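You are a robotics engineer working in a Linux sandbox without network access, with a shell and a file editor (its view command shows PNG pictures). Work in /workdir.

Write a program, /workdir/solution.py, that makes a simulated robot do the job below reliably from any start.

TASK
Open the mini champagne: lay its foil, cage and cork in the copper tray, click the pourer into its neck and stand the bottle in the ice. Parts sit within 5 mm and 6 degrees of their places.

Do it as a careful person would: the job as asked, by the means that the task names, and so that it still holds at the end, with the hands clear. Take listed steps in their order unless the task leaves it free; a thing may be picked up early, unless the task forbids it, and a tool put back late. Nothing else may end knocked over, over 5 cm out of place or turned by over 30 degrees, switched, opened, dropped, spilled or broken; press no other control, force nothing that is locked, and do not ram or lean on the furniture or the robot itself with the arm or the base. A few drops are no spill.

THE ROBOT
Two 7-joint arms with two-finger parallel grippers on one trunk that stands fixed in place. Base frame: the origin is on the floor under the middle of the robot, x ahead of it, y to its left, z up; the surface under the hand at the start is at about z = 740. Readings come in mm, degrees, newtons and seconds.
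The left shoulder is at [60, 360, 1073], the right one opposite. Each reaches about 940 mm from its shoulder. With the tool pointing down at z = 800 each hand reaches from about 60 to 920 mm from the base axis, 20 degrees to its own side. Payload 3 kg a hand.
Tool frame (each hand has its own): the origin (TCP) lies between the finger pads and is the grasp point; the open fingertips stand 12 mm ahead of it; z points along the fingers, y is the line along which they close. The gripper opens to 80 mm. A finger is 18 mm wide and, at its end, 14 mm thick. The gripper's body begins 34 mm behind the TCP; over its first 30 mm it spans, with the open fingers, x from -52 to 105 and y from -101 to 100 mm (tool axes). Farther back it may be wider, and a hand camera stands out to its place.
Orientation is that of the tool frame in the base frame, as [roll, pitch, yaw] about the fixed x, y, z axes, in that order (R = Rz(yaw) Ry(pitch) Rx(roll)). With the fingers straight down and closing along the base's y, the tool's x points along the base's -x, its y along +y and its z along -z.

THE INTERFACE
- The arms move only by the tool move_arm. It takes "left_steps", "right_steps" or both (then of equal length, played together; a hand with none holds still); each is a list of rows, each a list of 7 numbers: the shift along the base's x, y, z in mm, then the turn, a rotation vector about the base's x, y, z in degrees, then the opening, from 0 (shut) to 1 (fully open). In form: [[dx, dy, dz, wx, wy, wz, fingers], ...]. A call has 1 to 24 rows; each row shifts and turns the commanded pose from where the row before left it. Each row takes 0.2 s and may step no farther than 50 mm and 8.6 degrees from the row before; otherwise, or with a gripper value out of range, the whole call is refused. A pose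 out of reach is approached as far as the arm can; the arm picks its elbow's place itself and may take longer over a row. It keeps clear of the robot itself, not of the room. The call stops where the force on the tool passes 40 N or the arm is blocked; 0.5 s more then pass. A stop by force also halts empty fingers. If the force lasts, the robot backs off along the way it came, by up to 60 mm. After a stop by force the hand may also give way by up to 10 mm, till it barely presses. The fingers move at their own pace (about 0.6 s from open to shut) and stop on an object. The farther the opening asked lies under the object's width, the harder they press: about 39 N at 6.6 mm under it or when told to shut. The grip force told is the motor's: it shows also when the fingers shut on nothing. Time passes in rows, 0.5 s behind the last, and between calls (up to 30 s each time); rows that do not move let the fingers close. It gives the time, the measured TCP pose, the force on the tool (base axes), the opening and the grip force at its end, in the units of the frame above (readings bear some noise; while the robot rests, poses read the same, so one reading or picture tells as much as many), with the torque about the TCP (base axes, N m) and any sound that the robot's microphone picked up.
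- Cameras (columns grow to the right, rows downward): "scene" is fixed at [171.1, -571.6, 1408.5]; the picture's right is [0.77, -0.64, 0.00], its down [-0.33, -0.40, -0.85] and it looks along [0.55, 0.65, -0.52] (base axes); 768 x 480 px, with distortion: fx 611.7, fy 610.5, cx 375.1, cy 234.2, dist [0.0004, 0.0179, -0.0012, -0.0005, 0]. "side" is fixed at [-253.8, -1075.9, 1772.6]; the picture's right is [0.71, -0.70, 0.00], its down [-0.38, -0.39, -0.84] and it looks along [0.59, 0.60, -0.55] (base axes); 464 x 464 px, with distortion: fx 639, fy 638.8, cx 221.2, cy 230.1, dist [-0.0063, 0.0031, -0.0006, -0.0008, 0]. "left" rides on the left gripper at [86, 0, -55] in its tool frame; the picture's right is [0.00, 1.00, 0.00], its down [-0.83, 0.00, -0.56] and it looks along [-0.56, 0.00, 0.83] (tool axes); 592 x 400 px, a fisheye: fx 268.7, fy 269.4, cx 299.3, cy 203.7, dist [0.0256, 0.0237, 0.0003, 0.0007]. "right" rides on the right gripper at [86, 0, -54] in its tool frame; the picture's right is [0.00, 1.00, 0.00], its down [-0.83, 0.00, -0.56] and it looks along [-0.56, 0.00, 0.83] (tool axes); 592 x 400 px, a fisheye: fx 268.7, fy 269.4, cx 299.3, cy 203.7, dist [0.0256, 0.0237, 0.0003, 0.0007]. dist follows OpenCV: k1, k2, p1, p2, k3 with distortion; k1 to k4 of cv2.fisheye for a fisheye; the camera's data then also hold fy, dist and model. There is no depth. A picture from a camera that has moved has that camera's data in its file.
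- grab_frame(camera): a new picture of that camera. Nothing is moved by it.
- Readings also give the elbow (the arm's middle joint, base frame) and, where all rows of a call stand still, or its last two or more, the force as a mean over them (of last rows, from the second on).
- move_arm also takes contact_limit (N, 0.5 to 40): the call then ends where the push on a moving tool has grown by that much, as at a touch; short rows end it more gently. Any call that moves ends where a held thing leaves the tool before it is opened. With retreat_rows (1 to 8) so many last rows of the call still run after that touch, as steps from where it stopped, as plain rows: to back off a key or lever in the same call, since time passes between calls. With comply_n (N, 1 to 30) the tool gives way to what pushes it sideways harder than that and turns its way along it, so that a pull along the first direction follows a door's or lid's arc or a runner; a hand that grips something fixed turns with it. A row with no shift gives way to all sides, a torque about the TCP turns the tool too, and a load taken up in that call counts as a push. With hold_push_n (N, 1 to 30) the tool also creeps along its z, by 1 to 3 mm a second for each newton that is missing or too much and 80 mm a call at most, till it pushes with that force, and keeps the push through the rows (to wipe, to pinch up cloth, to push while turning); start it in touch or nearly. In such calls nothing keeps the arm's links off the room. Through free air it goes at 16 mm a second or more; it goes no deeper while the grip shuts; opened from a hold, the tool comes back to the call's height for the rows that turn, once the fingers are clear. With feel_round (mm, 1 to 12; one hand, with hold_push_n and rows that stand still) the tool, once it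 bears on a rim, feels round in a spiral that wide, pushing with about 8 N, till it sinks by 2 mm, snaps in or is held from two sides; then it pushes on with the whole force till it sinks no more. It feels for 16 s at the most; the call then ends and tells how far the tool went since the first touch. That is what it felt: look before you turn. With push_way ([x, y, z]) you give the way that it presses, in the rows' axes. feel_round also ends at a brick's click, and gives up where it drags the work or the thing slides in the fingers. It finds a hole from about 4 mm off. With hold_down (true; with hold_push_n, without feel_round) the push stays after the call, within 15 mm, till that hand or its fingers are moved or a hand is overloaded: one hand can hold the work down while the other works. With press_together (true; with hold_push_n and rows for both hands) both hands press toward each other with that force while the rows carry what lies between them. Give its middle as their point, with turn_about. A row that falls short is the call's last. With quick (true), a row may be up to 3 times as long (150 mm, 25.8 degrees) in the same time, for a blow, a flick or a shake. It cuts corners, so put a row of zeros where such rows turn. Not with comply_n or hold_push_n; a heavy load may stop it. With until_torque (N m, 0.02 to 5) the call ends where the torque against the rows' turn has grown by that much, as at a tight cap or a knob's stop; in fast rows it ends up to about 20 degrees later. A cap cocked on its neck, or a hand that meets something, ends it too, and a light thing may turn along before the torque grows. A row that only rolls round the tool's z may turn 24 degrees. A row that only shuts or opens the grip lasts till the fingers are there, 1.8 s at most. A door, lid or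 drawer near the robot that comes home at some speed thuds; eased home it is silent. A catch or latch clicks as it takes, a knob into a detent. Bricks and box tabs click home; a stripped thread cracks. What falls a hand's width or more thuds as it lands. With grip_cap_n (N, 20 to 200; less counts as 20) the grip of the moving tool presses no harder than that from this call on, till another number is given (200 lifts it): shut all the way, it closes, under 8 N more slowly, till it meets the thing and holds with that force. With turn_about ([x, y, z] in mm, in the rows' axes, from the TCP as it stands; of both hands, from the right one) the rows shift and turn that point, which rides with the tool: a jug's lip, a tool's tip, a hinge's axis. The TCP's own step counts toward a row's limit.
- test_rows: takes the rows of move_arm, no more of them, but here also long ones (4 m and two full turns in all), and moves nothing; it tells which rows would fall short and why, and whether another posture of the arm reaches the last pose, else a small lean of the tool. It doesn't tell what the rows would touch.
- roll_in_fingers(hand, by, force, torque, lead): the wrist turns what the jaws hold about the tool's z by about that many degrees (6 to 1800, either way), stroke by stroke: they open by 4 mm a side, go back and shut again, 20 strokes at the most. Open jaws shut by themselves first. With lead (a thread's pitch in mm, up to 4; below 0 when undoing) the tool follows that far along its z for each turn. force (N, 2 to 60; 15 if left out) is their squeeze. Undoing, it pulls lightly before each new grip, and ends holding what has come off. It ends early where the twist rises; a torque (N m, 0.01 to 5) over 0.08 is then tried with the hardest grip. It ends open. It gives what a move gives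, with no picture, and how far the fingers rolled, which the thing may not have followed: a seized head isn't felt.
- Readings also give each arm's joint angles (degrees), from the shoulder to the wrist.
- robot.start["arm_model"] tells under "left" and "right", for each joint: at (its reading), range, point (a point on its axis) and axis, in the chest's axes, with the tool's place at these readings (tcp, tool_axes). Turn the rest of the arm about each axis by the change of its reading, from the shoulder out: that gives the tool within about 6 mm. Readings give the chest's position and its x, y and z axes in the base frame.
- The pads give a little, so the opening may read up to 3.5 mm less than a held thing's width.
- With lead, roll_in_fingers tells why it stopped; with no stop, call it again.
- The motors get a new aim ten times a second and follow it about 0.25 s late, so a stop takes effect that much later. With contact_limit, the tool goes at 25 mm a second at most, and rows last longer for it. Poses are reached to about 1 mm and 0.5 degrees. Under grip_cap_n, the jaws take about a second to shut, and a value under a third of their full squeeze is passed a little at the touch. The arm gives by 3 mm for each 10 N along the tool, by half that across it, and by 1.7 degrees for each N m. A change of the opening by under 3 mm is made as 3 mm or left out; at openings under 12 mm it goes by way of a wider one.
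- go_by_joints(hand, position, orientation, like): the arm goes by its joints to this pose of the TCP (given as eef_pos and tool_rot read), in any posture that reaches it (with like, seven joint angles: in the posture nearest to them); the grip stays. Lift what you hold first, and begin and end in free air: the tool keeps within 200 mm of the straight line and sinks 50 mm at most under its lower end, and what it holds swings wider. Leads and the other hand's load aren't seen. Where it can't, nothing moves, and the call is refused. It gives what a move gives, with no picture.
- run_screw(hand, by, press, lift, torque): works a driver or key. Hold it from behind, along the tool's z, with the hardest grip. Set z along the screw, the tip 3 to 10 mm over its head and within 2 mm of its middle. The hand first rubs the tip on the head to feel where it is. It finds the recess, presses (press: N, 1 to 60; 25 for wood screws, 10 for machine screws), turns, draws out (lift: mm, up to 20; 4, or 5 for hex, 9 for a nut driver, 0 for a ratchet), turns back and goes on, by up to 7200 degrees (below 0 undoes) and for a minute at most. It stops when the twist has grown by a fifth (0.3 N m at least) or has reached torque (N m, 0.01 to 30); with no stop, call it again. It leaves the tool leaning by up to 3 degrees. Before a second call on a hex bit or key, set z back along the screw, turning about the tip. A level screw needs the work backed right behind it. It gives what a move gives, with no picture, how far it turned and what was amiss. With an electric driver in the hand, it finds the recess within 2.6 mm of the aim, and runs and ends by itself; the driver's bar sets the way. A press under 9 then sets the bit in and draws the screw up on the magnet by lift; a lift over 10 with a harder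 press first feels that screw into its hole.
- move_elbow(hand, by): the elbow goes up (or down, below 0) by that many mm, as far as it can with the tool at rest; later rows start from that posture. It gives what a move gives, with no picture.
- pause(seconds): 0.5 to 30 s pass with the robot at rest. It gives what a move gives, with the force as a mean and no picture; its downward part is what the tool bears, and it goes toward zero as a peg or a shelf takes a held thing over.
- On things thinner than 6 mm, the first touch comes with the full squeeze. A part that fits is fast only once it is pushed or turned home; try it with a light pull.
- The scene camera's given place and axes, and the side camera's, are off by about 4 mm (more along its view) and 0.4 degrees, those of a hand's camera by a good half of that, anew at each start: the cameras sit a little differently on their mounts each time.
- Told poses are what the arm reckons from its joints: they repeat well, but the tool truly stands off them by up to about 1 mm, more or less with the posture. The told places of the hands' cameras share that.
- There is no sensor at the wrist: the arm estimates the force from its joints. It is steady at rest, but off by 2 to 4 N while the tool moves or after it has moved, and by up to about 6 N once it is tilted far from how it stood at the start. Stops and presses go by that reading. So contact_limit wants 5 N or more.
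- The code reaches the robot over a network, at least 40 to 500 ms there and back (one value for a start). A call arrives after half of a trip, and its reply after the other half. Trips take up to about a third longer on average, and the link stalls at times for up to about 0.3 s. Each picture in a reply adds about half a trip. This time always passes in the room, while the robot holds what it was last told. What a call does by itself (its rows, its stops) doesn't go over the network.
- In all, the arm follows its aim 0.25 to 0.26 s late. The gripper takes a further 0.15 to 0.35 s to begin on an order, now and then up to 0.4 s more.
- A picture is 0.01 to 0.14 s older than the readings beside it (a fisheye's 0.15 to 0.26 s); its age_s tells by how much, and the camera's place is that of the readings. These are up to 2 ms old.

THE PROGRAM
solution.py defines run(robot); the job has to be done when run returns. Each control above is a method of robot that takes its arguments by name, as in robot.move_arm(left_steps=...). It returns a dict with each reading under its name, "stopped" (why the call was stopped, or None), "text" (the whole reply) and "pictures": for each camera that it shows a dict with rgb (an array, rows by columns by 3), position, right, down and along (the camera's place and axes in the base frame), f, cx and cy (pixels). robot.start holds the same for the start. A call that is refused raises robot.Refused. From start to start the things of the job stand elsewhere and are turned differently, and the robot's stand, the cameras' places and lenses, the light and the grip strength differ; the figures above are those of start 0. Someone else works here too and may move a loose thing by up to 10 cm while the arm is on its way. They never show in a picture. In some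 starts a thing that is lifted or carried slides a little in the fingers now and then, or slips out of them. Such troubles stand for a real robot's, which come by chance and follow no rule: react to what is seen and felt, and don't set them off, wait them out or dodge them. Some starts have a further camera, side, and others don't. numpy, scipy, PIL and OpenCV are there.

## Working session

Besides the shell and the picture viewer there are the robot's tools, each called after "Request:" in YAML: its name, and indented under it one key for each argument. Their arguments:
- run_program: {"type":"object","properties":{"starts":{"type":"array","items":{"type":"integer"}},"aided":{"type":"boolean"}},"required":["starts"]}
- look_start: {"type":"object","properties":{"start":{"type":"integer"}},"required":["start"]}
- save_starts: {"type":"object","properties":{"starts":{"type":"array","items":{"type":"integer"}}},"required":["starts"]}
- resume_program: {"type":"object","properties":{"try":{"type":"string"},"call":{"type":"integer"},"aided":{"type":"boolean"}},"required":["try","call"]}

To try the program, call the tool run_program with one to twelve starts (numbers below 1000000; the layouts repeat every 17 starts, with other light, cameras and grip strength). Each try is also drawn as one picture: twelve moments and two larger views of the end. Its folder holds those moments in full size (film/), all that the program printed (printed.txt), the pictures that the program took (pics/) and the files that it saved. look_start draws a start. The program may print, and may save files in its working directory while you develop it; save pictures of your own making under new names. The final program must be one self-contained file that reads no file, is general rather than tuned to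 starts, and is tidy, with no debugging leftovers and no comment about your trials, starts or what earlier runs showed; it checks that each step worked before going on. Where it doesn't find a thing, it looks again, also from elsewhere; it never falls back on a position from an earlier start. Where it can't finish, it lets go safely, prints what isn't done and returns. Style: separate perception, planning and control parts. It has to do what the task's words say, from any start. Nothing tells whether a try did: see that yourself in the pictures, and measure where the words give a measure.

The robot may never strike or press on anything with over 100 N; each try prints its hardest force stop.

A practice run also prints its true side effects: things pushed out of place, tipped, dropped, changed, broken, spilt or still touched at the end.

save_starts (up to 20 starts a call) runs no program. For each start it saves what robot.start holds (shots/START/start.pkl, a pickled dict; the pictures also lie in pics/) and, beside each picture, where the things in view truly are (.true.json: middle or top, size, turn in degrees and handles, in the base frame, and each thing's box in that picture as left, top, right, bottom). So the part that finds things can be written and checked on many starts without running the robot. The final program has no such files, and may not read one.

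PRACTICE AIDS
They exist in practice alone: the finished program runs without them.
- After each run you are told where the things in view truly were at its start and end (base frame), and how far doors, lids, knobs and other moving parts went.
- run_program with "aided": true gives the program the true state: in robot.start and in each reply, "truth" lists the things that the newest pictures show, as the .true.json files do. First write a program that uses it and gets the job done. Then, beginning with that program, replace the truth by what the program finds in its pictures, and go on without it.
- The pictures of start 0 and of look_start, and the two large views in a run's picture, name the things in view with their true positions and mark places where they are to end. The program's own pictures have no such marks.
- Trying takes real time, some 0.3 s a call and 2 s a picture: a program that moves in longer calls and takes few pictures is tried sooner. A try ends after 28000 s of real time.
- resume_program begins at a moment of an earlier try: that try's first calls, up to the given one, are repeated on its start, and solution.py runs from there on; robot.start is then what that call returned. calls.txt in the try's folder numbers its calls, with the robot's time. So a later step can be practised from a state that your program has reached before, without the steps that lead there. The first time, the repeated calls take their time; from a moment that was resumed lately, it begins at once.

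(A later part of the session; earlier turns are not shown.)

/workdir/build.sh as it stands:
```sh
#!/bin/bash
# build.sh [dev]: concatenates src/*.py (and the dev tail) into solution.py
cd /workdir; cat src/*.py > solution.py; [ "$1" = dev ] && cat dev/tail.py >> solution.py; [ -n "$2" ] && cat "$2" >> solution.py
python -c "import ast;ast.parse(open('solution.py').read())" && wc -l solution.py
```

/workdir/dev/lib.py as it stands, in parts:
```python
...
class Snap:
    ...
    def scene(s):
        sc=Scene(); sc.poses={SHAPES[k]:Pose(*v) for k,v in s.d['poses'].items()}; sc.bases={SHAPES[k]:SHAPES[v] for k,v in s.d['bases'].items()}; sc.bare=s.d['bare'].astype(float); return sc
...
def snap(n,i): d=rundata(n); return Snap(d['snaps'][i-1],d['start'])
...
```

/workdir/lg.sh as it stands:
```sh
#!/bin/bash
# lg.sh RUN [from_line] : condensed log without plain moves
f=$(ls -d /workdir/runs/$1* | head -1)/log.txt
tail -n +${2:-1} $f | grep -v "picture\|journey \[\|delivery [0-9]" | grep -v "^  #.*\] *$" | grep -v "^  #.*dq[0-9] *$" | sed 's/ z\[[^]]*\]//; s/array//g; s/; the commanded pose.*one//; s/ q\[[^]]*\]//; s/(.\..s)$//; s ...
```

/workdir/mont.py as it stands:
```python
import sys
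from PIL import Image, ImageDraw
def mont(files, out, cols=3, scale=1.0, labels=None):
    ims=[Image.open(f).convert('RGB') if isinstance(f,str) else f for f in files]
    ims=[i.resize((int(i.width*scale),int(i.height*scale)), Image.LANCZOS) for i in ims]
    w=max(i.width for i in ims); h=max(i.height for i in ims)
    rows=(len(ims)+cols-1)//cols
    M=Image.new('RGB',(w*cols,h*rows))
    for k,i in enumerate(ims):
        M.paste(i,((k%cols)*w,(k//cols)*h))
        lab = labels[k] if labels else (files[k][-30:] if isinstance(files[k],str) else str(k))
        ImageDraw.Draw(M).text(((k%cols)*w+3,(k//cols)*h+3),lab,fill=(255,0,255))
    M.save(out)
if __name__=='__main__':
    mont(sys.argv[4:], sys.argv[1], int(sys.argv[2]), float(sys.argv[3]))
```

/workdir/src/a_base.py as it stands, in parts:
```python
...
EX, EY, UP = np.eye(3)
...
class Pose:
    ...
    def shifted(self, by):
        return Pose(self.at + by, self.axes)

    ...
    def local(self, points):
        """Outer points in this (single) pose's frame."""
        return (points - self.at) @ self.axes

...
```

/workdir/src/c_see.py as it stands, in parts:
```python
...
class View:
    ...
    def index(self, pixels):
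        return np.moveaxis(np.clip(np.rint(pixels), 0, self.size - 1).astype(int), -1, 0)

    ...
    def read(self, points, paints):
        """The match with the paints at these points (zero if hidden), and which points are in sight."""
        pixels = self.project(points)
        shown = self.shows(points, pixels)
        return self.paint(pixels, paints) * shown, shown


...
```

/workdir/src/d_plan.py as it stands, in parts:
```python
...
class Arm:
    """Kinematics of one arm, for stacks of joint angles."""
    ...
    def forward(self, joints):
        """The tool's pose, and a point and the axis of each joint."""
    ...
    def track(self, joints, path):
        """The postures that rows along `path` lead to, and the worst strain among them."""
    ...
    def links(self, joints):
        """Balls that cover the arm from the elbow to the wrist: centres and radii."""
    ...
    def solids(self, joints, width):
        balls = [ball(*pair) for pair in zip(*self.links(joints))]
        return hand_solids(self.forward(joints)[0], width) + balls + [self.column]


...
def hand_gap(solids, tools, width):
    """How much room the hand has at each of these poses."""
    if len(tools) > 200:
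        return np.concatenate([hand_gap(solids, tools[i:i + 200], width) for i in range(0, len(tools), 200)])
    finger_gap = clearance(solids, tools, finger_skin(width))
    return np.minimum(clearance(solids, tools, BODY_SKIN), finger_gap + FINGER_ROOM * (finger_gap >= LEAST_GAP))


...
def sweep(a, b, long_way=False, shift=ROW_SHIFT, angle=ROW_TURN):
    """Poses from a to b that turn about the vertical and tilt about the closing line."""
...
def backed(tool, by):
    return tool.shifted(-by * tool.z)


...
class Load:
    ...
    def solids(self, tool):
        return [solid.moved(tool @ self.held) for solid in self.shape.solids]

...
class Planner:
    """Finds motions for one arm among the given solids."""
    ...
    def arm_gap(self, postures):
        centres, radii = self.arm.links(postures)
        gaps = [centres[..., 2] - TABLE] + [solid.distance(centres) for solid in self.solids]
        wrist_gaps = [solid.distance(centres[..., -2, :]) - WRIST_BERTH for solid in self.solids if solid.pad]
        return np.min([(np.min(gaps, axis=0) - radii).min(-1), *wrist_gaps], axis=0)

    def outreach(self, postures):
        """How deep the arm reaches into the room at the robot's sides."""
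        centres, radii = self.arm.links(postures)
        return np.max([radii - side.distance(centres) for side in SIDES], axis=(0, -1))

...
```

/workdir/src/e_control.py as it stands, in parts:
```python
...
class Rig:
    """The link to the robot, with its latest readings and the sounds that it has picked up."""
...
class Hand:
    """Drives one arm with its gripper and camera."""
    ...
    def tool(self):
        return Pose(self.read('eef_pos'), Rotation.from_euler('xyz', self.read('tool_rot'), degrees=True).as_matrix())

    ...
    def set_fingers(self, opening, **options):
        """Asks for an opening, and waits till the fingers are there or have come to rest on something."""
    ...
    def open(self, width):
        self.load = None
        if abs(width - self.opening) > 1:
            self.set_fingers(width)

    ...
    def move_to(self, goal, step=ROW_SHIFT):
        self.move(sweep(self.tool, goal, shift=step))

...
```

```bash
cd /workdir && cat > dev/y40.py <<'EOF'

def run(robot):
    rig = Rig(robot); L = Hand(rig, 'left')
    def show(tag):
        r = robot.grab_frame(camera='left')
        T = {t['name']: t for t in r['truth']}
        b = T.get('mini champagne bottle')
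        print(tag, 'w', L.width, 'F', L.read('force'), 'M', L.read('moment'), 'g', L.read('grip_force'), b and L.tool.local(np.array(b['centre'], float)).round(1), b and (b['yaw'], b.get('tilt')))
    L.set_fingers(80); show('open80')
    L.move_to(backed(L.tool, 5), 3); show('back5')
    L.move_to(backed(L.tool, -5), 3); show('fore5')
    L.set_fingers(70); show('open70')
    L.set_fingers(80); show('open80')
    L.move_to(L.tool.shifted(6 * UP), 3); show('up6')
    L.move_to(L.tool.shifted(-12 * UP), 3); show('down12')
    L.move_to(L.tool.shifted(6 * UP), 3); show('up6')
    L.set_fingers(0); show('shut')
    L.set_fingers(59); show('open59')
    L.set_fingers(80); show('open80')
    L.move_to(backed(L.tool, 10), 3); show('back10')
EOF
./build.sh x dev/y40.py
```

```text
2258 solution.py
```

Request:
resume_program:
  try: "050_start130"
  call: 173
  aided: true

```text
start 130: the program ran to its end; ended at 457 s after 25 calls; force stops 0; side effects: none; picture: runs/052_start130/film.png
truly, at the start (base frame, mm): chiller tray middle [766.0, -71.0, 788.0], turned -95.0 degrees; mini champagne bottle middle [669.0, 194.0, 835.0], turned -52.0 degrees; gold foil middle [669.0, 194.0, 932.0], turned -52.0 degrees; copper pourer middle [585.0, -40.0, 777.0], turned -90.0 degrees
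truly, at the end (base frame, mm): chiller tray middle [766.0, -71.0, 788.0], turned -95.0 degrees; mini champagne bottle middle [580.0, 132.0, 835.0], turned -48.0 degrees; gold foil middle [797.0, -113.0, 765.0], turned -73.0 degrees; wire cage middle [782.0, -167.0, 761.0], turned -97.0 degrees; small cork middle [724.0, -134.0, 761.0], turned 136.0 degrees; copper pourer middle [580.0, 132.0, 946.0], turned -83.0 degrees; bottle leaflet middle [1047.0, 24.0, 873.0], turned -98.0 degrees
open80 w 79.6 F [ 0.6 -2.8  2.9] M [ 0.23 -0.04  0.14] g 0.1 [ 11.  -11.8  -0.4] (-50.0, 0)
back5 w 79.8 F [ 3.1 -2.8  3.4] M [ 0.23 -0.05  0.03] g 0.7 [ 10.9 -13.    1.4] (-45.0, 0)
fore5 w 79.8 F [3.2 0.4 3.5] M [ 0.18  0.05 -0.11] g 1.0 [ 11.1 -11.7  -1. ] (-51.0, 0)
open70 w 69.9 F [ 2.  -0.3  3.7] M [ 0.13  0.11 -0.1 ] g 0.2 [11.1 -7.1 -0.8] (-50.0, 0)
open80 w 79.8 F [ 1.8 -0.6  3.8] M [ 0.12  0.1  -0.09] g 0.1 [11.  -7.1 -0.7] (-50.0, 0)
up6 w 79.8 F [ 1.  -1.1  1.4] M [-0.04 -0.01  0.16] g 0.1 [ 5.3 -7.  -0.5] (-50.0, 0)
down12 w 79.8 F [-0.2 -2.8  5.1] M [0.29 0.1  0.45] g 0.0 [17.5 -7.1 -0.7] (-50.0, 0)
up6 w 79.8 F [-0.4 -2.7  2.3] M [-0.01 -0.21  0.31] g 0.1 [11.  -6.6 -0.8] (-50.0, 0)
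shut w 54.6 F [-0.1 -0.7  5.9] M [ 0.07 -0.09  0.33] g 36.1 [10.5  0.4 -1.1] (-48.0, 1)
open59 w 58.8 F [ 0.  -2.3  3. ] M [ 0.12 -0.14  0.3 ] g 0.6 [11.1 -1.4 -0.3] (-48.0, 0)
open80 w 79.8 F [-0.4 -2.4  3.3] M [ 0.13 -0.13  0.3 ] g 0.0 [10.8 -1.3 -0.3] (-48.0, 0)
back10 w 79.8 F [ 1.4 -3.7  2.3] M [ 0.04 -0.2   0.  ] g 0.0 [11.3 -1.6 10. ] (-48.0, 0)
```

```bash
cd /workdir && python - <<'EOF'
s=open('dev/y40.py').read()
i=s.index("    L.set_fingers(80); show('open80')")
s=s[:i]+"""    for w in (68, 61, 80):
        L.set_fingers(w); show(f'open{w}')
    L.move_to(backed(L.tool, 10), 3); show('back10')
"""
open('dev/y40.py','w').write(s)
EOF
./build.sh x dev/y40.py
```

```text
2249 solution.py
```

Request:
resume_program:
  try: "050_start130"
  call: 173
  aided: true

```text
start 130: the program ran to its end; ended at 437 s after 8 calls; force stops 0; side effects: none; picture: runs/053_start130/film.png
truly, at the start (base frame, mm): chiller tray middle [766.0, -71.0, 788.0], turned -95.0 degrees; mini champagne bottle middle [669.0, 194.0, 835.0], turned -52.0 degrees; gold foil middle [669.0, 194.0, 932.0], turned -52.0 degrees; copper pourer middle [585.0, -40.0, 777.0], turned -90.0 degrees
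truly, at the end (base frame, mm): chiller tray middle [766.0, -71.0, 788.0], turned -95.0 degrees; mini champagne bottle middle [588.0, 138.0, 835.0], turned -54.0 degrees; gold foil middle [797.0, -113.0, 765.0], turned -73.0 degrees; wire cage middle [782.0, -167.0, 761.0], turned -97.0 degrees; small cork middle [724.0, -134.0, 761.0], turned 136.0 degrees; copper pourer middle [588.0, 138.0, 946.0], turned -88.0 degrees; bottle leaflet middle [1047.0, 24.0, 873.0], turned -98.0 degrees
open68 w 67.4 F [ 0.6 -3.1  3.3] M [ 0.29 -0.01  0.12] g 0.1 [11.  -6.1 -0.3] (-50.0, 0)
open61 w 60.7 F [ 1.7 -1.4  3.4] M [0.27 0.08 0.1 ] g 0.6 [11.  -3.   0.6] (-49.0, 0)
open80 w 79.6 F [ 1.7 -2.4  3.3] M [ 0.2  -0.03 -0.01] g 0.2 [ 11.  -11.2  -1.6] (-54.0, 0)
back10 w 79.6 F [ 1.9 -3.1  2.5] M [ 0.19 -0.24 -0.11] g 0.1 [ 11.3 -10.8   8.2] (-54.0, 0)
```

```bash
cd /workdir && ./lg.sh 050_start122 | cut -c1-150 | sed -n 1,200p | grep -v "label_is\|confirm tray" | head -n 150
```

```text
 find tray True [748.9 -60. 740. ] y-175.3 ERR [ -2.1 -1. -48. ] yaw 0.7 tilt 0.0/0 
 find leaflet True [929.7 -21.2 740. ] y-84.7 
 find stand True [584.1 -40.5 740. ] y0.0 ERR [ -0.9 -0.5 -37. ] yaw 90.0 tilt 0.0/0 
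 find bottle True [619.5 133.4 739.5] y-173.0 ERR [-1.3 -0.6 -0.5] yaw -8.0 tilt 0.1/0 
 confirm bottle True [620.1 133.7 740.3] y-169.0 ERR [-0.7 -0.5 0.3] yaw -4.0 tilt 0.2/0 
 approach bottle cost 1.4 pick [619.8 134.4 823.3] h121 t-90 l0 anchor None 
 !! bottle MOVED by [-1. 0. 25.] now [620. 134. 860.] yaw -165.0 tilt 0
 carry [579.5 130.9 823. ] h120 t-90 l-0 
 lower -0.5 
 confirm bottle True [580.7 125.5 739.8] y-176.9 ERR [ 0.2 -4.3 -0.2] yaw -11.9 tilt 0.3/1 
 approach foil cost 0.5 pick [579.6 126. 942.8] h83 t30 l-0 anchor tray 
 #42 95s r 2 [579.8 127.7 946.7] h83 t30 l-0 F[-1.1 -0.8 -1.4] w34.2/20 heard: pop
 #50 107s r 14 [579.6 126.1 944. ] h83 t30 l0 F[0.1 1.7 1.2] w33.7/40 stopped in row 1 (right hand): the held thing left the tool
 confirm bottle True [580.8 125.5 739.8] y-179.9 ERR [ 0.4 -4.1 -0.2] yaw -14.9 tilt 0.3/0 
 approach foil cost 0.5 pick [579.9 126.2 942.8] h90 t30 l-0 anchor tray 
 #74 142s r 14 [580.4 127.3 968. ] h90 t30 l0 F[ 1.2 -0.5 2.1] w33.3/5 stopped in row 9 (right hand): the held thing left the tool
 confirm bottle True [580.8 125.4 739.9] y-179.9 ERR [ 0.4 -4.1 -0.1] yaw -14.9 tilt 0.4/0 
 approach foil cost 0.5 pick [579.9 126.5 942.9] h90 t30 l-0 anchor tray 
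 carry [712.8 -99.1 777. ] h64 t30 l-0 
 #103 191s r 20 {'contact_limit': 5} [713.5 -98.7 781. ] h65 t30 l0 F[-0.2 2.5 2.1] w33.7/3 stopped in row 19 (right hand): touch; the commanded pose 
 !! foil SLID in right by [-2.8 0.6 -3.2] now [714. -96. 765.] yaw 173.0 tilt 0
 lower -0.2 
 confirm foil True [715.1 -95.5 744. ] y154.5 ERR [1.1 0.5 0. ] yaw -18.5 tilt 0.0/0 
 misplacement foil 3.1 views 1 
 confirm bottle True [576.2 129.3 739.1] y166.1 ERR [-3.9 -0.9 -0.9] yaw -28.9 tilt 0.1/0 
 confirm bottle True [583.2 127. 738.5] y-169.9 ERR [ 3.4 -3.8 -1.5] yaw -4.9 tilt 0.2/0 
 confirm bottle True [577. 129.3 738.9] y-170.9 ERR [-3. -1.6 -1.1] yaw -5.9 tilt 0.1/0 
 confirm bottle True [577.8 129.2 739. ] y-170.9 ERR [-2. -1.6 -1. ] yaw -5.9 tilt 0.2/0 
 approach cage cost 0.5 pick [578.2 129.5 943. ] h19 t-15 l-0 anchor tray 
 #135 251s r 13 [577.9 129.8 998.9] h20 t-15 l-0 F[ 1.8 -0.3 1.8] w29.9/41 heard: pop
 twist 7.0 err 1.3
 twist 1.0 err 2.5
 carry [657.1 -91.7 773. ] h6 t-15 l-0 
 lower -1.8 
 confirm cage True [657.4 -91.7 744. ] y-176.1 ERR [-1.6 -0.7 0.5] yaw 2.9 tilt 0.0/0 
 misplacement cage 0.3 views 1 
 confirm bottle True [578.9 128.4 738.4] y-170.9 ERR [-1.2 -1.5 -1.6] yaw -5.9 tilt 0.1/0 
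 approach cork cost 4.0 pick [575.5 126.1 944.4] h39 t45 l-0 anchor None (21.3s)
 #161 314s r 12 [574.9 126.6 986.3] h39 t45 l-0 F[ 1.5 -0.1 0.5] w23.9/41 heard: pop
 carry [ 602.6 -265.2 757. ] h80 t-45 l0 
 #165 326s r 20 {'contact_limit': 5} [ 602.3 -265. 758.4] h80 t-45 l-0 F[ 0.8 -0.9 0.9] w23.9/40 stopped in row 20 (right hand): touch; the commanded 
 lower 1.4 
 confirm cork True [ 602.9 -301.8 753. ] y163.5 ERR [ 0.7 -1.5 2. ] yaw -140.5 tilt 90.0/77 
 confirm cork True [ 603. -300.9 753. ] y163.4 ERR [ 0.9 -0.6 2. ] yaw -140.6 tilt 90.0/77 
 approach cork cost 2.9 pick [ 603.6 -299. 762. ] h-107 t-53 l-0 anchor tray 
 !! cork MOVED by [ 2. 0. -1.] now [ 608. -284. 751.] yaw -53.0 tilt 77
 !! cork MOVED by [ 0. 0. 42.] now [ 608. -284. 793.] yaw -52.0 tilt 78
 carry [676.6 -37.3 776.9] h34 t38 l6 
 #185 372s r 19 {'contact_limit': 5} [676.5 -37.4 777.7] h34 t38 l6 F[ 1.6 -0.4 1.3] w14.0/41 stopped in row 19 (right hand): touch; the commanded pos
 lower 0.8 
 confirm cork True [680.2 -32.2 778. ] y-115.8 ERR [-1.8 -1.2 0. ] yaw 42.2 tilt 180.0/180 
 misplacement cork 3.8 views 1 
 find cork False 
 find cork True [683.3 -32.7 744. ] y0.0 ERR [ 1.3 -1.7 0. ] yaw 158.0 tilt 0.0/180 
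 misplacement cork 11.2 views 2 
 confirm cork True [683.8 -34.1 744. ] y0.0 ERR [ 1.8 -3.1 0. ] yaw 158.0 tilt 0.0/180 
 approach cork cost 5.1 pick [680.3 -36.1 776. ] h30 t38 l0 anchor None (24.1s)
 !! cork MOVED by [ 1. -3. 0.] now [683. -34. 761.] yaw -150.0 tilt 180
 confirm cork True [685.7 -37.9 744. ] y-0.1 ERR [ 2.7 -3.9 0. ] yaw 149.9 tilt 0.0/180 
 approach raised NoWay('there is no way to take the cork') (35.2s)
 confirm stand True [585.8 -41.7 740. ] y0.0 ERR [ 0.8 -1.7 -37. ] yaw 90.0 tilt 0.0/0 
 approach pourer cost 0.4 pick [585.8 -41.7 781. ] h110 t0 l0 anchor bottle 
 !! pourer MOVED by [ 0. -1. 46.] now [585. -41. 823.] yaw -90.0 tilt 0
 confirm bottle True [581.7 127.1 739.9] y-170.9 ERR [ 1.6 -3.5 -0.1] yaw -5.9 tilt 0.2/0 
 carry [581.6 127.9 949.9] h119 t-0 l0 
 #227 498s r 20 {'contact_limit': 5} [582. 128.5 967.9] h119 t-0 l0 F[-0.3 -0.5 3.2] w25.6/42 stopped in row 9 (right hand): touch; the commanded pose
 #228 500s r 15 {'contact_limit': 5} [582.1 128.7 967.9] h119 t-0 l0 F[-0.5 0.4 3.3] w25.6/41 stopped in row 4 (right hand): touch; the commanded pose
 lower 16.0 
 #229 505s r 10 {'hold_push_n': 8, 'feel_round': 6} [579.6 129.9 951.3] h119 t-0 l-0 F[-0.1 0. 2. ] w25.6/41 stopped in row 10 (right hand): it sank a
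 #232 513s r 10 {'hold_push_n': 26} [581. 130.7 950.3] h119 t0 l-1 F[-2.8 -4.5 26.1] w25.7/41 heard: snap
 confirm foil True [713.8 -97.5 744. ] y154.5 ERR [-0.2 -1.5 0. ] yaw -18.5 tilt 0.0/0 
 confirm cage True [657.5 -91.8 744. ] y-176.1 ERR [-1.5 -0.8 0.5] yaw 2.9 tilt 0.0/0 
 confirm cork True [678.3 -36.3 744. ] y-0.1 ERR [-4.7 -2.3 0. ] yaw 149.9 tilt 0.0/180 
 misplacement foil 1.2 views 2 
 misplacement cage 1.5 views 2 
 misplacement cork 13.4 views 1 
 find cork False 
 find cork True [685.1 -35.8 744. ] y-0.1 ERR [ 2.1 -1.8 0. ] yaw 149.9 tilt 0.0/180 
 misplacement cork 12.8 views 2 
 confirm cork True [685.4 -37.4 744. ] y-0.1 ERR [ 2.4 -3.4 0. ] yaw 149.9 tilt 0.0/180 
 approach cork cost 4.9 pick [681.9 -39.4 776. ] h30 t38 l0 anchor None (24.1s)
 !! cork MOVED by [ 5. -2. 0.] now [688. -36. 761.] yaw -143.0 tilt 176
 confirm cork True [691. -39.8 744. ] y-0.1 ERR [ 2. -3.8 0. ] yaw 142.9 tilt 0.0/180 
 approach raised NoWay('there is no way to take the cork') (32.8s)
 confirm foil True [713.2 -97.5 744. ] y154.5 ERR [-0.8 -1.5 0. ] yaw -18.5 tilt 0.0/0 
 confirm cage True [657.5 -91.8 744. ] y-176.1 ERR [-1.5 -0.8 0.5] yaw 2.9 tilt 0.0/0 
 confirm cork True [683.8 -38. 744. ] y-0.1 ERR [-5.2 -2. 0. ] yaw 142.9 tilt 0.0/180 
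 misplacement foil 1.0 views 3 
 misplacement cage 1.4 views 3 
 misplacement cork 14.3 views 1 
 find cork False 
 find cork True [690.7 -37.3 744. ] y-0.1 ERR [ 1.7 -1.3 0. ] yaw 142.9 tilt 0.0/180 
 misplacement cork 15.1 views 2 
 approach raised NoWay('there is no way to take the cork') (32.1s)
 confirm foil True [711.9 -97.3 744. ] y154.5 ERR [-2.1 -1.3 0. ] yaw -18.5 tilt 0.0/0 
 confirm cage True [656.5 -92.1 744. ] y-176.1 ERR [-2.5 -1.1 0.5] yaw 2.9 tilt 0.0/0 
 confirm cork True [684. -38. 744.] y-0.1 ERR [-5. -2. 0.] yaw 142.9 tilt 0.0/180 
 misplacement foil 0.9 views 3 
 misplacement cage 1.1 views 3 
 misplacement cork 14.3 views 1 
 find cork False 
 find cork True [691. -37.2 744. ] y-0.1 ERR [ 2. -1.2 0. ] yaw 142.9 tilt 0.0/180 
 misplacement cork 15.1 views 2 
 confirm bottle True [577. 130.4 738.8] y-167.9 ERR [-1.9 -0.2 -1.2] yaw -2.9 tilt 0.3/0 
 approach raised Setback(Setback('the right arm was stopped: the pose is out of reach')) 
 approach raised Setback(Setback('the right arm was stopped: the pose is out of reach')) 
 approach raised Setback(Setback('the right arm was stopped: the pose is out of reach')) 
 approach raised Setback(Setback('the right arm was stopped: the pose is out of reach')) 
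 approach raised Setback(Setback('the right arm was stopped: the pose is out of reach')) 
 approach raised Setback(Setback('the right arm was stopped: the pose is out of reach')) 
 approach raised Setback(Setback('the right arm was stopped: the pose is out of reach')) 
 approach raised Setback(Setback('the right arm was stopped: the pose is out of reach')) 
 approach raised Setback(Setback('the right arm was stopped: the pose is out of reach')) 
 approach raised Setback(Setback('the right arm was stopped: the pose is out of reach')) 
SCORE foil 0.8/z765/t0 cage 1.1/z761/t0 cork 9.1/z761/t180 bottle 293.5/z835/t0 yaws -3 11 pourer z946
```

```bash
cd /workdir && python - <<'EOF'
s=open('dev/y40.py').read()
i=s.index("    for w in (68")
s=s[:i]+"""    L.set_fingers(80); show('open80')
    for k in range(4):
        L.move_to(L.tool.shifted(9 * UP), 3); show('up9')
    L.move_to(backed(L.tool, 20), 10); show('back20')
"""
open('dev/y40.py','w').write(s)
EOF
./build.sh x dev/y40.py
```

```text
2250 solution.py
```

Request:
resume_program:
  try: "050_start130"
  call: 173
  aided: true

```text
start 130: the program ran to its end; ended at 442 s after 12 calls; force stops 0; side effects: none; picture: runs/054_start130/film.png
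truly, at the start (base frame, mm): chiller tray middle [766.0, -71.0, 788.0], turned -95.0 degrees; mini champagne bottle middle [669.0, 194.0, 835.0], turned -52.0 degrees; gold foil middle [669.0, 194.0, 932.0], turned -52.0 degrees; copper pourer middle [585.0, -40.0, 777.0], turned -90.0 degrees
truly, at the end (base frame, mm): chiller tray middle [766.0, -71.0, 788.0], turned -95.0 degrees; mini champagne bottle middle [587.0, 140.0, 835.0], turned -55.0 degrees; gold foil middle [797.0, -113.0, 765.0], turned -73.0 degrees; wire cage middle [782.0, -167.0, 761.0], turned -97.0 degrees; small cork middle [724.0, -134.0, 761.0], turned 136.0 degrees; copper pourer middle [587.0, 140.0, 946.0], turned -90.0 degrees; bottle leaflet middle [1047.0, 24.0, 873.0], turned -98.0 degrees
open80 w 79.6 F [ 0.5 -2.8  2.8] M [ 0.21 -0.04  0.16] g 0.1 [ 11.  -11.8  -0.4] (-50.0, 0)
up9 w 79.6 F [ 0.8 -0.9  2.2] M [ 0.12 -0.11 -0.1 ] g 0.1 [  1.9 -11.4  -3.5] (-55.0, 0)
up9 w 79.6 F [ 1.2 -1.5  2.1] M [ 0.19 -0.04 -0.1 ] g 0.0 [ -6.8 -11.2  -4. ] (-55.0, 0)
up9 w 79.6 F [ 1.  -2.5  1.2] M [ 0.09 -0.14 -0.14] g 0.0 [-15.4 -10.9  -3.8] (-55.0, 0)
up9 w 79.6 F [ 0.4 -2.7  1.5] M [-0.03 -0.24  0.05] g 0.1 [-24.9 -11.3  -3.6] (-55.0, 0)
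back20 w 79.6 F [ 1.9 -2.4  2.1] M [ 0.11 -0.13  0.04] g 0.0 [-24.9 -12.   15.9] (-55.0, 0)
```

```bash
cd /workdir && grep -n "out of reach" runs/050_start122/log.txt | head -3; n=$(grep -n "out of reach" runs/050_start122/log.txt | head -1 | cut -d: -f1); sed -n "$((n-14)),$((n+16))p" runs/050_start122/log.txt | cut -c1-200
```

```text
397:    approach raised Setback(Setback('the right arm was stopped: the pose is out of reach')) (1.9s)
403:    approach raised Setback(Setback('the right arm was stopped: the pose is out of reach')) (0.9s)
409:    approach raised Setback(Setback('the right arm was stopped: the pose is out of reach')) (1.2s)
  #290 707s l 1  [579.4 131.9 822. ] h120 t-90 l-0 F[ 1.9 -3.4 -0.5] w79.9/0 q[ 35  42 -25 134 138  96  17]  
  #291 709s l 7  [542.  197.2 822.1] h120 t-90 l-0 F[ 2.  -3.5  0.1] w79.9/0 q[ 32  41 -30 141 130 103  14]  
    label_is_clear False (0.0s)
    journey [1, 'J', 7] (0.4s)
  #292 711s r 1  [ 727.8 -158.7  959.8] h-70 t-60 l0 F[-1.4  0.7  0.7] w41.6/0 q[ 2 45  2 77 55 86 55]  
  #293 714s r J  [ 334.2   10.1 1079.5] h0 t25 l-0 F[ 0.9 -0.6  1.5] w41.6/0 q[ 54 -21   5 144 -28  47  76] dq3 
  #294 716s r 7  [425.1 131.1 911.7] h-0 t25 l0 F[ 1.  -2.3  0.7] w41.6/0 q[ 51  20   5 121 -43  32  91]  
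  #296 picture 43 right
    confirm bottle True [577.  130.4 738.8] y-167.9 z[0. 0. 1.] ERR [-1.9 -0.2 -1.2] yaw -2.9 tilt 0.3/0 (0.1s)
    label_is_clear True (0.0s)
    label_is_clear True (0.0s)
  #297 719s r 1  [425.  130.9 911.8] h-0 t25 l0 F[ 1.3 -1.4 -0.7] w53.6/0 q[ 51  19   5 121 -43  32  91]  
    journey [5, 'J', 1] (0.5s)
  #298 721s r 5  [425.  130.5 954. ] h-0 t25 l0 F[ 0.8 -1.4  1.4] w53.6/0 q[ 50  15   6 121 -39  36  86]  
    approach raised Setback(Setback('the right arm was stopped: the pose is out of reach')) (1.9s)
    label_is_clear True (0.0s)
    label_is_clear True (0.0s)
    label_is_clear True (0.0s)
    journey [4, 'J', 3] (0.6s)
  #299 722s r 4  [424.9 130.7 953.9] h-0 t25 l0 F[ 0.6 -1.4  1.4] w53.6/0 q[ 50  15   6 121 -39  36  86]  
    approach raised Setback(Setback('the right arm was stopped: the pose is out of reach')) (0.9s)
    label_is_clear True (0.0s)
    label_is_clear True (0.0s)
    label_is_clear True (0.0s)
    journey [4, 'J', 3] (0.6s)
  #300 724s r 4  [424.9 130.7 953.9] h-0 t25 l0 F[ 0.7 -1.3  1.5] w53.6/0 q[ 50  15   6 121 -39  36  86]  
    approach raised Setback(Setback('the right arm was stopped: the pose is out of reach')) (1.2s)
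    label_is_clear True (0.0s)
    label_is_clear True (0.0s)
    label_is_clear True (0.0s)
    journey [4, 'J', 4] (0.6s)
```

```bash
cd /workdir && cat dev/lib.py && sed -n 1,60p dev/q30.py
```

```text
# loads src/*.py as one namespace and adds drawing helpers
import sys,pickle,json,glob,time,os; sys.path.insert(0,'/workdir')
for _f in sorted(glob.glob('/workdir/src/*.py')): exec(compile(open(_f).read(),_f,'exec'))
from PIL import Image
from mont import mont
np.set_printoptions(precision=2,suppress=True,linewidth=200)
def start(s): return pickle.load(open(f'/workdir/shots/{s}/start.pkl','rb'))
def tool_of(st,h): return Pose(st[h+'_eef_pos'],Rotation.from_euler('xyz',st[h+'_tool_rot'],degrees=True).as_matrix())
def truth_of(s):
    T={}
    for c in ('right','left','scene','side'):
        try:
            for t in json.load(open(f'/workdir/shots/{s}/pics/000_{c}.true.json'))['things']: T[t['name']]=t
        except FileNotFoundError: pass
    return T
def pic_of(png):
    d=json.load(open(png[:-4]+'.json')); d['rgb']=np.array(Image.open(png).convert('RGB')); return d
def draw(v,sets,s=3,crop=True,pad=20,base=None):
    im=cv2.resize((np.clip(v.image if base is None else base,0,1)*255).astype(np.uint8),None,fx=s,fy=s,interpolation=cv2.INTER_CUBIC); U=[]
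    for P,col in zip(sets,[(0,255,0),(255,0,255),(0,255,255),(255,0,0),(255,255,0),(0,0,255)]*5):
        px=v.project(P); px=px[v.shows(P,px)]; uv=(px+.5)*s-.5; U.append(uv)
        for u in uv: cv2.circle(im,(int(round(u[0])),int(round(u[1]))),1,col,-1)
    U=np.concatenate(U)
    if crop and len(U): lo=np.maximum(U.min(0)-pad,0).astype(int); hi=(U.max(0)+pad).astype(int); im=im[lo[1]:hi[1],lo[0]:hi[0]]
    return Image.fromarray(im)
def outl(app,pose,v): return pose.place(app.outline(pose,v.eye)[0])
SHAPES={t.name:t for t in (TRAY,LEAFLET,STAND,BOTTLE,FOIL,CAGE,CORK,POURER)}
class Snap:
    """one picture of a run with the program's state before it"""
    def __init__(s,d,st):
        s.d=d; s.st=st; s.side=d['side']; r=d['reading']; s.tool=tool_of(r,s.side); s.width=r[s.side+'_width']; s.truth=d['truth']; s.n=d['n']
        o='left' if s.side=='right' else 'right'
        s.other=Arm(st,o).solids(np.array(r[o+'_joint angles']),r[o+'_width'])
        s.view=View(d['picture'],Pose(*d['mount']),hand_solids(s.tool,s.width)).behind(s.other)
        s.held=d['load'] and Pose(*d['load'][1]); s.load=d['load'] and SHAPES[d['load'][0]]
    def scene(s):
        sc=Scene(); sc.poses={SHAPES[k]:Pose(*v) for k,v in s.d['poses'].items()}; sc.bases={SHAPES[k]:SHAPES[v] for k,v in s.d['bases'].items()}; sc.bare=s.d['bare'].astype(float); return sc
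def rundir(n): return glob.glob(f'/workdir/runs/{n:03d}_*' if isinstance(n,int) else '/workdir/runs/%03d_start%d'%n)[0]
_RUNS={}
def rundata(n):
    if n not in _RUNS:
        if len(_RUNS)>2: _RUNS.clear()
        _RUNS[n]=pickle.load(open(rundir(n)+'/snaps.pkl','rb'))
    return _RUNS[n]
def snap(n,i): d=rundata(n); return Snap(d['snaps'][i-1],d['start'])
def scatter(sets,xr,yr,title='',size=(620,420),lines=()):
    im=np.full((size[1],size[0],3),255,np.uint8)
    def px(x,y): return np.stack([(np.asarray(x)-xr[0])/(xr[1]-xr[0])*size[0],(yr[1]-np.asarray(y))/(yr[1]-yr[0])*size[1]],-1).astype(int)
    for ax,r in enumerate((xr,yr)):
        st=next(s for s in (.25,.5,1,2,5,10,20,50,100) if (r[1]-r[0])/s<17)
        for v in np.arange(np.ceil(r[0]/st)*st,r[1],st):
            a,b=(px(v,yr[0]),px(v,yr[1])) if ax==0 else (px(xr[0],v),px(xr[1],v))
            cv2.line(im,tuple(map(int,a)),tuple(map(int,b)),(215,215,215) if v else (120,120,120),1); cv2.putText(im,f'{v:g}',(int(a[0])+2,int(a[1])-3),0,.38,(0,0,0))
    for (x,y),col in zip(sets,[(220,0,0),(0,0,220),(0,150,0),(200,120,0),(150,0,150),(0,160,160)]*9):
        for u in px(x,y): cv2.circle(im,tuple(map(int,u)),1,col,-1 if len(x)<1500 else 0) if len(x)<1500 else (0<=u[0]<size[0] and 0<=u[1]<size[1] and im.__setitem__((u[1],u[0]),col))
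    for x,y in lines: cv2.polylines(im,[px(x,y).astype(np.int32)],False,(0,0,0),1)
    cv2.putText(im,title,(60,14),0,.5,(0,0,0)); return Image.fromarray(im)
def all_snaps(runs):
    for run in runs:
        for i in range(3,len(rundata(run)['snaps'])+1): yield run,i,snap(run,i)
exec(open('lib.py').read())
s=snap((48,113),35); sc=s.scene(); arm=Arm(s.st,'right')
pose=sc.poses[BOTTLE]; shape=sc.shape(BOTTLE)
pl=Planner(arm,sc.solids(BOTTLE)+s.other,sc.poses); goal=tray_goal(BOTTLE,True)
t=plan_transfer(pl,shape,pose,GRIPS[BOTTLE],goal,staging_spots(sc,BOTTLE,pose.at,arm.shoulder,pl.solids)); print(t.cost,t.pick.at,bearing(t.pick.axes[:,1])-90,t.posture,t.goal is goal)
pick=Pose([578.9,132.3,906.2],hand_frame(-57,-60)); load=Load(shape,pick.inverse()@pose,GRIPS[BOTTLE])
_f=Planner.follow
def f(self,joints,path,width,load=None,spare=0.):
    r=_f(self,joints,path,width,load,spare)
    if path:
        ps,c=self.arm.track(joints,path); T=join(path)
        print(len(path),round(T.at[:,2].max()),'cost',round(r[0],2),'track',round(c,2), '' if ps is None else (round(hand_gap(self.solids,T,width).min(),1),round(self.arm_gap(ps).min(),1),load and round(load.gap(self.solids,T).min(),1),ps[-1].round()))
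    return r
Planner.follow=f
lifted=pick.shifted(25*UP); q=arm.approach(np.array([22,45,12,84,57,69,57.]),lifted,10)[0]; print('from',q,arm.low,arm.high)
print(pl.placings(shape,load.held[None],goal,54)[1].ravel()[:3])
try: print(len(pl.delivery(q,lifted,load,goal)[1]))
except NoWay as e: print(e)
```

```bash
cd /workdir && for r in runs/04[5-9]_* runs/050_*; do [ -f $r/log.txt ] && echo "$r: $(grep '^  #.* l ' $r/log.txt | tail -n 1 | sed 's/F\[[^]]*\]//' | cut -c1-130)"; done
```

```text
runs/048_start111:   #79 184s l 7  [582.1 216.4 824.9] h120 t-90 l-0  w79.8 q[ 24  41 -26 134 126  99  16]  
runs/048_start112:   #169 351s l 7  [540.8 186.9 823.6] h120 t-90 l-0  w79.6 q[ 15  36 -14 140 124  94   8]  
runs/048_start113:   #205 462s l 7  [540.7 196.1 820.3] h120 t-90 l0  w80.0 q[ 26  39 -25 140 128 100  12]  
runs/048_start116:   #47 86s l 1  [544.4 184.7 823.8] h120 t-90 l-0  w80.0 q[ 29  39 -26 140 130 100  13]  
runs/048_start118:   #206 423s l 7  [541.7 186.6 824.2] h120 t-90 l-0  w79.6 q[ 29  38 -26 141 130 100  13]  
runs/048_start122:   #233 491s l 7  [540.7 196.3 824.2] h120 t-90 l-0  w79.9 q[ 31  40 -29 141 130 102  14]  
runs/048_start125:   #159 345s l 3  [604.  152.6 899.3] h110 t-90 l0  w80.0 q[ 30  32 -27 130 120  93  25]  
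runs/048_start128:   #197 347s l 7  [580.8 215.6 824.6] h120 t-90 l0  w79.5 q[ 25  41 -27 134 127 100  16]  
runs/050_start111:   #192 409s l 7  [581.9 215.9 823.7] h120 t-90 l-0  w80.1/0 q[ 25  42 -27 134 126 100  16]  
runs/050_start113:   #176 390s l 7  [542.1 195.5 821.4] h120 t-90 l0  w79.6/0 q[ 28  39 -26 140 129 101  13]  
runs/050_start116:   #208 400s l 7  [541.3 186.4 847. ] h120 t-90 l-0  w79.6/0 q[ 31  35 -28 142 129  99  14]  
runs/050_start122:   #291 709s l 7  [542.  197.2 822.1] h120 t-90 l-0  w79.9/0 q[ 32  41 -30 141 130 103  14]  
runs/050_start128:   #232 435s l 7  [581.7 216.7 825. ] h120 t-90 l0  w79.9/0 q[ 25  41 -27 134 127 100  17]  
runs/050_start129:   #194 369s l 7  [541.4 187.4 824. ] h120 t-90 l-0  w79.9/0 q[ 31  39 -28 141 131 101  14]  
runs/050_start130:   #175 432s l 7  [542.4 195.8 823.9] h120 t-90 l-0  w79.6/0 q[ 30  40 -28 140 129 102  13]  
runs/050_start131:   #202 447s l 3  [603.4 152.4 899.3] h110 t-90 l0  w79.9/0 q[ 38  35 -35 131 123  96  26]  
```

```bash
cd /workdir/dev && export OMP_NUM_THREADS=1 OPENBLAS_NUM_THREADS=1 && cat > q40.py <<'EOF'
exec(open('lib.py').read())
s=snap((50,122),43); sc=s.scene(); R=s.d['reading']
L=Arm(s.st,'left'); Rt=Arm(s.st,'right'); ql=np.array(R['left_joint angles']); qr=np.array(R['right_joint angles'])
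print(L.low,L.high)
pl=Planner(L,sc.solids(),sc.poses)
tool=L.forward(ql)[0]
print('outreach',pl.outreach(ql), L.links(ql)[0].round())
for d in [(0,0,80),(0,0,140),(-35,60,0),(-35,60,60),(-70,120,0),(-60,0,0),(-60,0,80),(-100,50,60),(0,80,0),(0,80,80),(0,120,140),(50,100,100),(-120,0,0),(-120,0,120)]:
    path=sweep(tool,tool.shifted(np.array(d,float))); ps,c=L.track(ql,path)
    print(d, round(c,2), None if ps is None else (pl.outreach(ps).max().round(), pl.arm_gap(ps).min().round(), ps[-1].round()))
pr=Planner(Rt,sc.solids()+L.solids(ql,80),sc.poses)
for q in ([51,19,5,121,-43,32,91],[50,15,6,121,-39,36,86]):
    q=np.array(q,float); c,r=Rt.links(q); cl,rl=L.links(ql)
    D=np.linalg.norm(c[:,None]-cl,axis=-1)-r[:,None]-rl
    print(pr.arm_gap(q), D.min(), np.unravel_index(D.argmin(),D.shape), hand_gap(pr.solids,Rt.forward(q)[0][None],54)); 
print(c.round()); print(D.round())
EOF
python q40.py
```

```text
[-164.  -99. -164.    6. -164.  -33. -209.] [164.  99. 164. 174. 164. 179. 119.]
outreach -4.232536080509263 [[ 311.  312. 1285.]
 [ 295.  204. 1247.]
 [ 200.  273. 1265.]
 [ 392.  272. 1190.]
 [ 400.  298. 1110.]
 [ 464.  353. 1065.]
 [ 479.  380. 1002.]
 [ 478.  400.  924.]
 [ 419.  366.  907.]
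 [ 434.  383.  821.]]Traceback (most recent call last):
  File "/workdir/dev/q40.py", line 10, in <module>
    print(d, round(c,2), None if ps is None else (pl.outreach(ps).max().round(), pl.arm_gap(ps).min().round(), ps[-1].round()))
             ~~~~~^^^^^
TypeError: type numpy.ndarray doesn't define __round__ method
```

```bash
cd /workdir/dev && export OMP_NUM_THREADS=1 OPENBLAS_NUM_THREADS=1 && sed -i 's/round(c,2)/np.round(c,2)/' q40.py && python q40.py | tail -n +12
```

```text
(0, 0, 80) 0.0 (np.float64(22.0), np.float64(56.0), array([ 36.,  25., -36., 147., 126.,  95.,  18.]))
(0, 0, 140) 0.01 (np.float64(61.0), np.float64(64.0), array([ 39.,  12., -39., 149., 121.,  86.,  22.]))
(-35, 60, 0) 0.0 (np.float64(61.0), np.float64(29.0), array([ 28.,  42., -35., 145., 122., 110.,  11.]))
(-35, 60, 60) 0.02 (np.float64(58.0), np.float64(49.0), array([ 31.,  29., -40., 150., 118., 104.,  14.]))
(-70, 120, 0) 0.0 (np.float64(67.0), np.float64(29.0), array([ 23.,  45., -41., 147., 113., 117.,   7.]))
(-60, 0, 0) 0.02 (np.float64(27.0), np.float64(29.0), array([ 33.,  38., -30., 150., 129., 107.,   8.]))
(-60, 0, 80) 0.13 (np.float64(39.0), np.float64(56.0), array([ 38.,  20., -37., 156., 124.,  96.,  13.]))
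(-100, 50, 60) 0.24 (np.float64(73.0), np.float64(44.0), array([ 33.,  25., -42., 160., 115., 105.,   8.]))
(0, 80, 0) 0.0 (np.float64(39.0), np.float64(29.0), array([ 26.,  44., -36., 139., 122., 110.,  15.]))
(0, 80, 80) 0.0 (np.float64(46.0), np.float64(49.0), array([ 30.,  29., -42., 145., 116., 102.,  19.]))
(0, 120, 140) 0.0 (np.float64(71.0), np.float64(53.0), array([ 31.,  18., -50., 146., 107.,  98.,  25.]))
(50, 100, 100) 0.0 (np.float64(32.0), np.float64(49.0), array([ 28.,  30., -43., 137., 116., 101.,  25.]))
(-120, 0, 0) 0.18 (np.float64(45.0), np.float64(29.0), array([ 33.,  37., -30., 158., 127., 111.,   2.]))
(-120, 0, 120) inf None
44.421844065479945 44.467276680051555 (np.int64(9), np.int64(1)) [20.77]
18.338560685202623 18.338560685202623 (np.int64(9), np.int64(1)) [12.32]
[[ 109. -198. 1359.]
 [ 205. -264. 1356.]
 [ 102. -310. 1317.]
 [ 223. -134. 1354.]
 [ 255.  -84. 1293.]
 [ 343.  -51. 1276.]
 [ 378.  -10. 1230.]
 [ 399.   37. 1168.]
 [ 336.   42. 1139.]
 [ 338.  130. 1149.]]
[[434. 337. 365. 449. 505. 613. 669. 707. 669. 744.]
 [470. 368. 420. 466. 521. 624. 679. 718. 684. 758.]
 [532. 428. 464. 532. 581. 686. 737. 769. 729. 798.]
 [335. 236. 287. 339. 400. 505. 563. 607. 576. 655.]
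 [278. 172. 236. 268. 324. 428. 485. 526. 495. 574.]
 [259. 155. 244. 227. 283. 381. 438. 483. 459. 538.]
 [229. 125. 227. 175. 225. 318. 373. 416. 394. 473.]
 [192.  92. 198. 110. 145. 233. 284. 324. 302. 379.]
 [190.  81. 173. 119. 146. 241. 289. 323. 291. 366.]
 [117.  18. 113.  40.  69. 172. 225. 266. 238. 321.]]
```

```bash
cd /workdir/dev && export OMP_NUM_THREADS=1 OPENBLAS_NUM_THREADS=1 && grep -n "picture\|find cork\|confirm cork" ../runs/050_start122/log.txt | sed -n 22,42p | cut -c1-120; cat q29.py
```

```text
205:  #169 picture 22 right
206:    confirm cork True [ 602.9 -301.8  753. ] y163.5 z[0.3 1.  0. ] ERR [ 0.7 -1.5  2. ] yaw -140.5 tilt 90.0/77 (0.1
210:  #173 picture 23 right
211:    confirm cork True [ 603.  -300.9  753. ] y163.4 z[ 0.3  1.  -0. ] ERR [ 0.9 -0.6  2. ] yaw -140.6 tilt 90.0/77 (
222:  #181 picture 24 right
232:  #189 picture 25 right
233:    confirm cork True [680.2 -32.2 778. ] y-115.8 z[ 0.  0. -1.] ERR [-1.8 -1.2  0. ] yaw 42.2 tilt 180.0/180 (0.0s)
239:  #194 picture 26 right
240:    find cork False  (0.6s)
245:  #199 picture 27 right
246:    find cork True [683.3 -32.7 744. ] y0.0 z[0. 0. 1.] ERR [ 1.3 -1.7  0. ] yaw 158.0 tilt 0.0/180 (0.5s)
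251:  #203 picture 28 right
252:    confirm cork True [683.8 -34.1 744. ] y0.0 z[-0. -0.  1.] ERR [ 1.8 -3.1  0. ] yaw 158.0 tilt 0.0/180 (0.1s)
261:  #211 picture 29 right
262:    confirm cork True [685.7 -37.9 744. ] y-0.1 z[-0. -0.  1.] ERR [ 2.7 -3.9  0. ] yaw 149.9 tilt 0.0/180 (0.0s)
268:  #216 picture 30 right
279:  #224 picture 31 right
300:  #242 picture 32 right
304:    confirm cork True [678.3 -36.3 744. ] y-0.1 z[-0.  0.  1.] ERR [-4.7 -2.3  0. ] yaw 149.9 tilt 0.0/180 (0.0s)
311:  #246 picture 33 right
312:    find cork False  (0.3s)
exec(open('lib.py').read())
import random,itertools
random.seed(int(sys.argv[1])); out=[]
runs=[(40,s) for s in (110,112,113,114,116,117,119,120,121)]+[(48,s) for s in (111,112,113,118,122,125)]
rec=[]
_r=Scene.refine
def r(self,thing,pose,views):
    p,s=_r(self,thing,pose,views); rec.append((round(p.z[2],1),round(s,2),round(appearance_of(self.shape(thing)).match(p[None],views)[0],2))); return p,s
Scene.refine=r
for run in runs[int(sys.argv[1])::2]:
    S=rundata(run)['snaps']; sn={}
    for p in PARTS:
        c=[]
        for k,x in enumerate(S):
            if x['side']=='right' and p.name in x['poses'] and p.name in x['truth'] and not x['load']:
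                s=sn.setdefault(k,snap(run,k+1)); sc=s.scene()
                if sc.in_sight(p,s.view) and np.linalg.norm(s.view.eye-s.truth[p.name]['centre'])<420: c.append(k)
        pairs=[(a,b) for a,b in itertools.combinations(c,2) if np.allclose(sn[a].truth[p.name]['centre'],sn[b].truth[p.name]['centre'],atol=1) and np.linalg.norm(sn[a].view.eye-sn[b].view.eye)>110 and set(S[a]['poses'])==set(S[b]['poses'])]
        for a,b in random.sample(pairs,min(len(pairs),4)):
            sc=sn[b].scene(); t=sn[b].truth[p.name]; known=sc.poses[p]; V=[sn[a].view,sn[b].view]
            sc.take(p); rec.clear(); ok=sc.find(p,V)
            e=np.linalg.norm((p.middle(sc.poses[p])-t['centre'])[:2]) if ok else -1
            good=ok and e<5 and sc.poses[p].z@known.z>.8
            out.append((run,a+1,b+1,p.name,'good' if good else 'wrong' if ok else 'missed',round(e,1),round(known.z[2],1),[tuple(map(float,x)) for x in rec]))
            sc=sn[b].scene(); sc.take(p); V=[v.behind([drum(30,-25,25).moved(Pose(t['centre']))],blank=True) for v in V]; rec.clear()
            if sc.find(p,V): out.append((run,a+1,b+1,p.name,'false',sc.poses[p].at.round(),0,[tuple(map(float,x)) for x in rec]))
pickle.dump(out,open(f'/tmp/o{sys.argv[1]}.pkl','wb'))
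```

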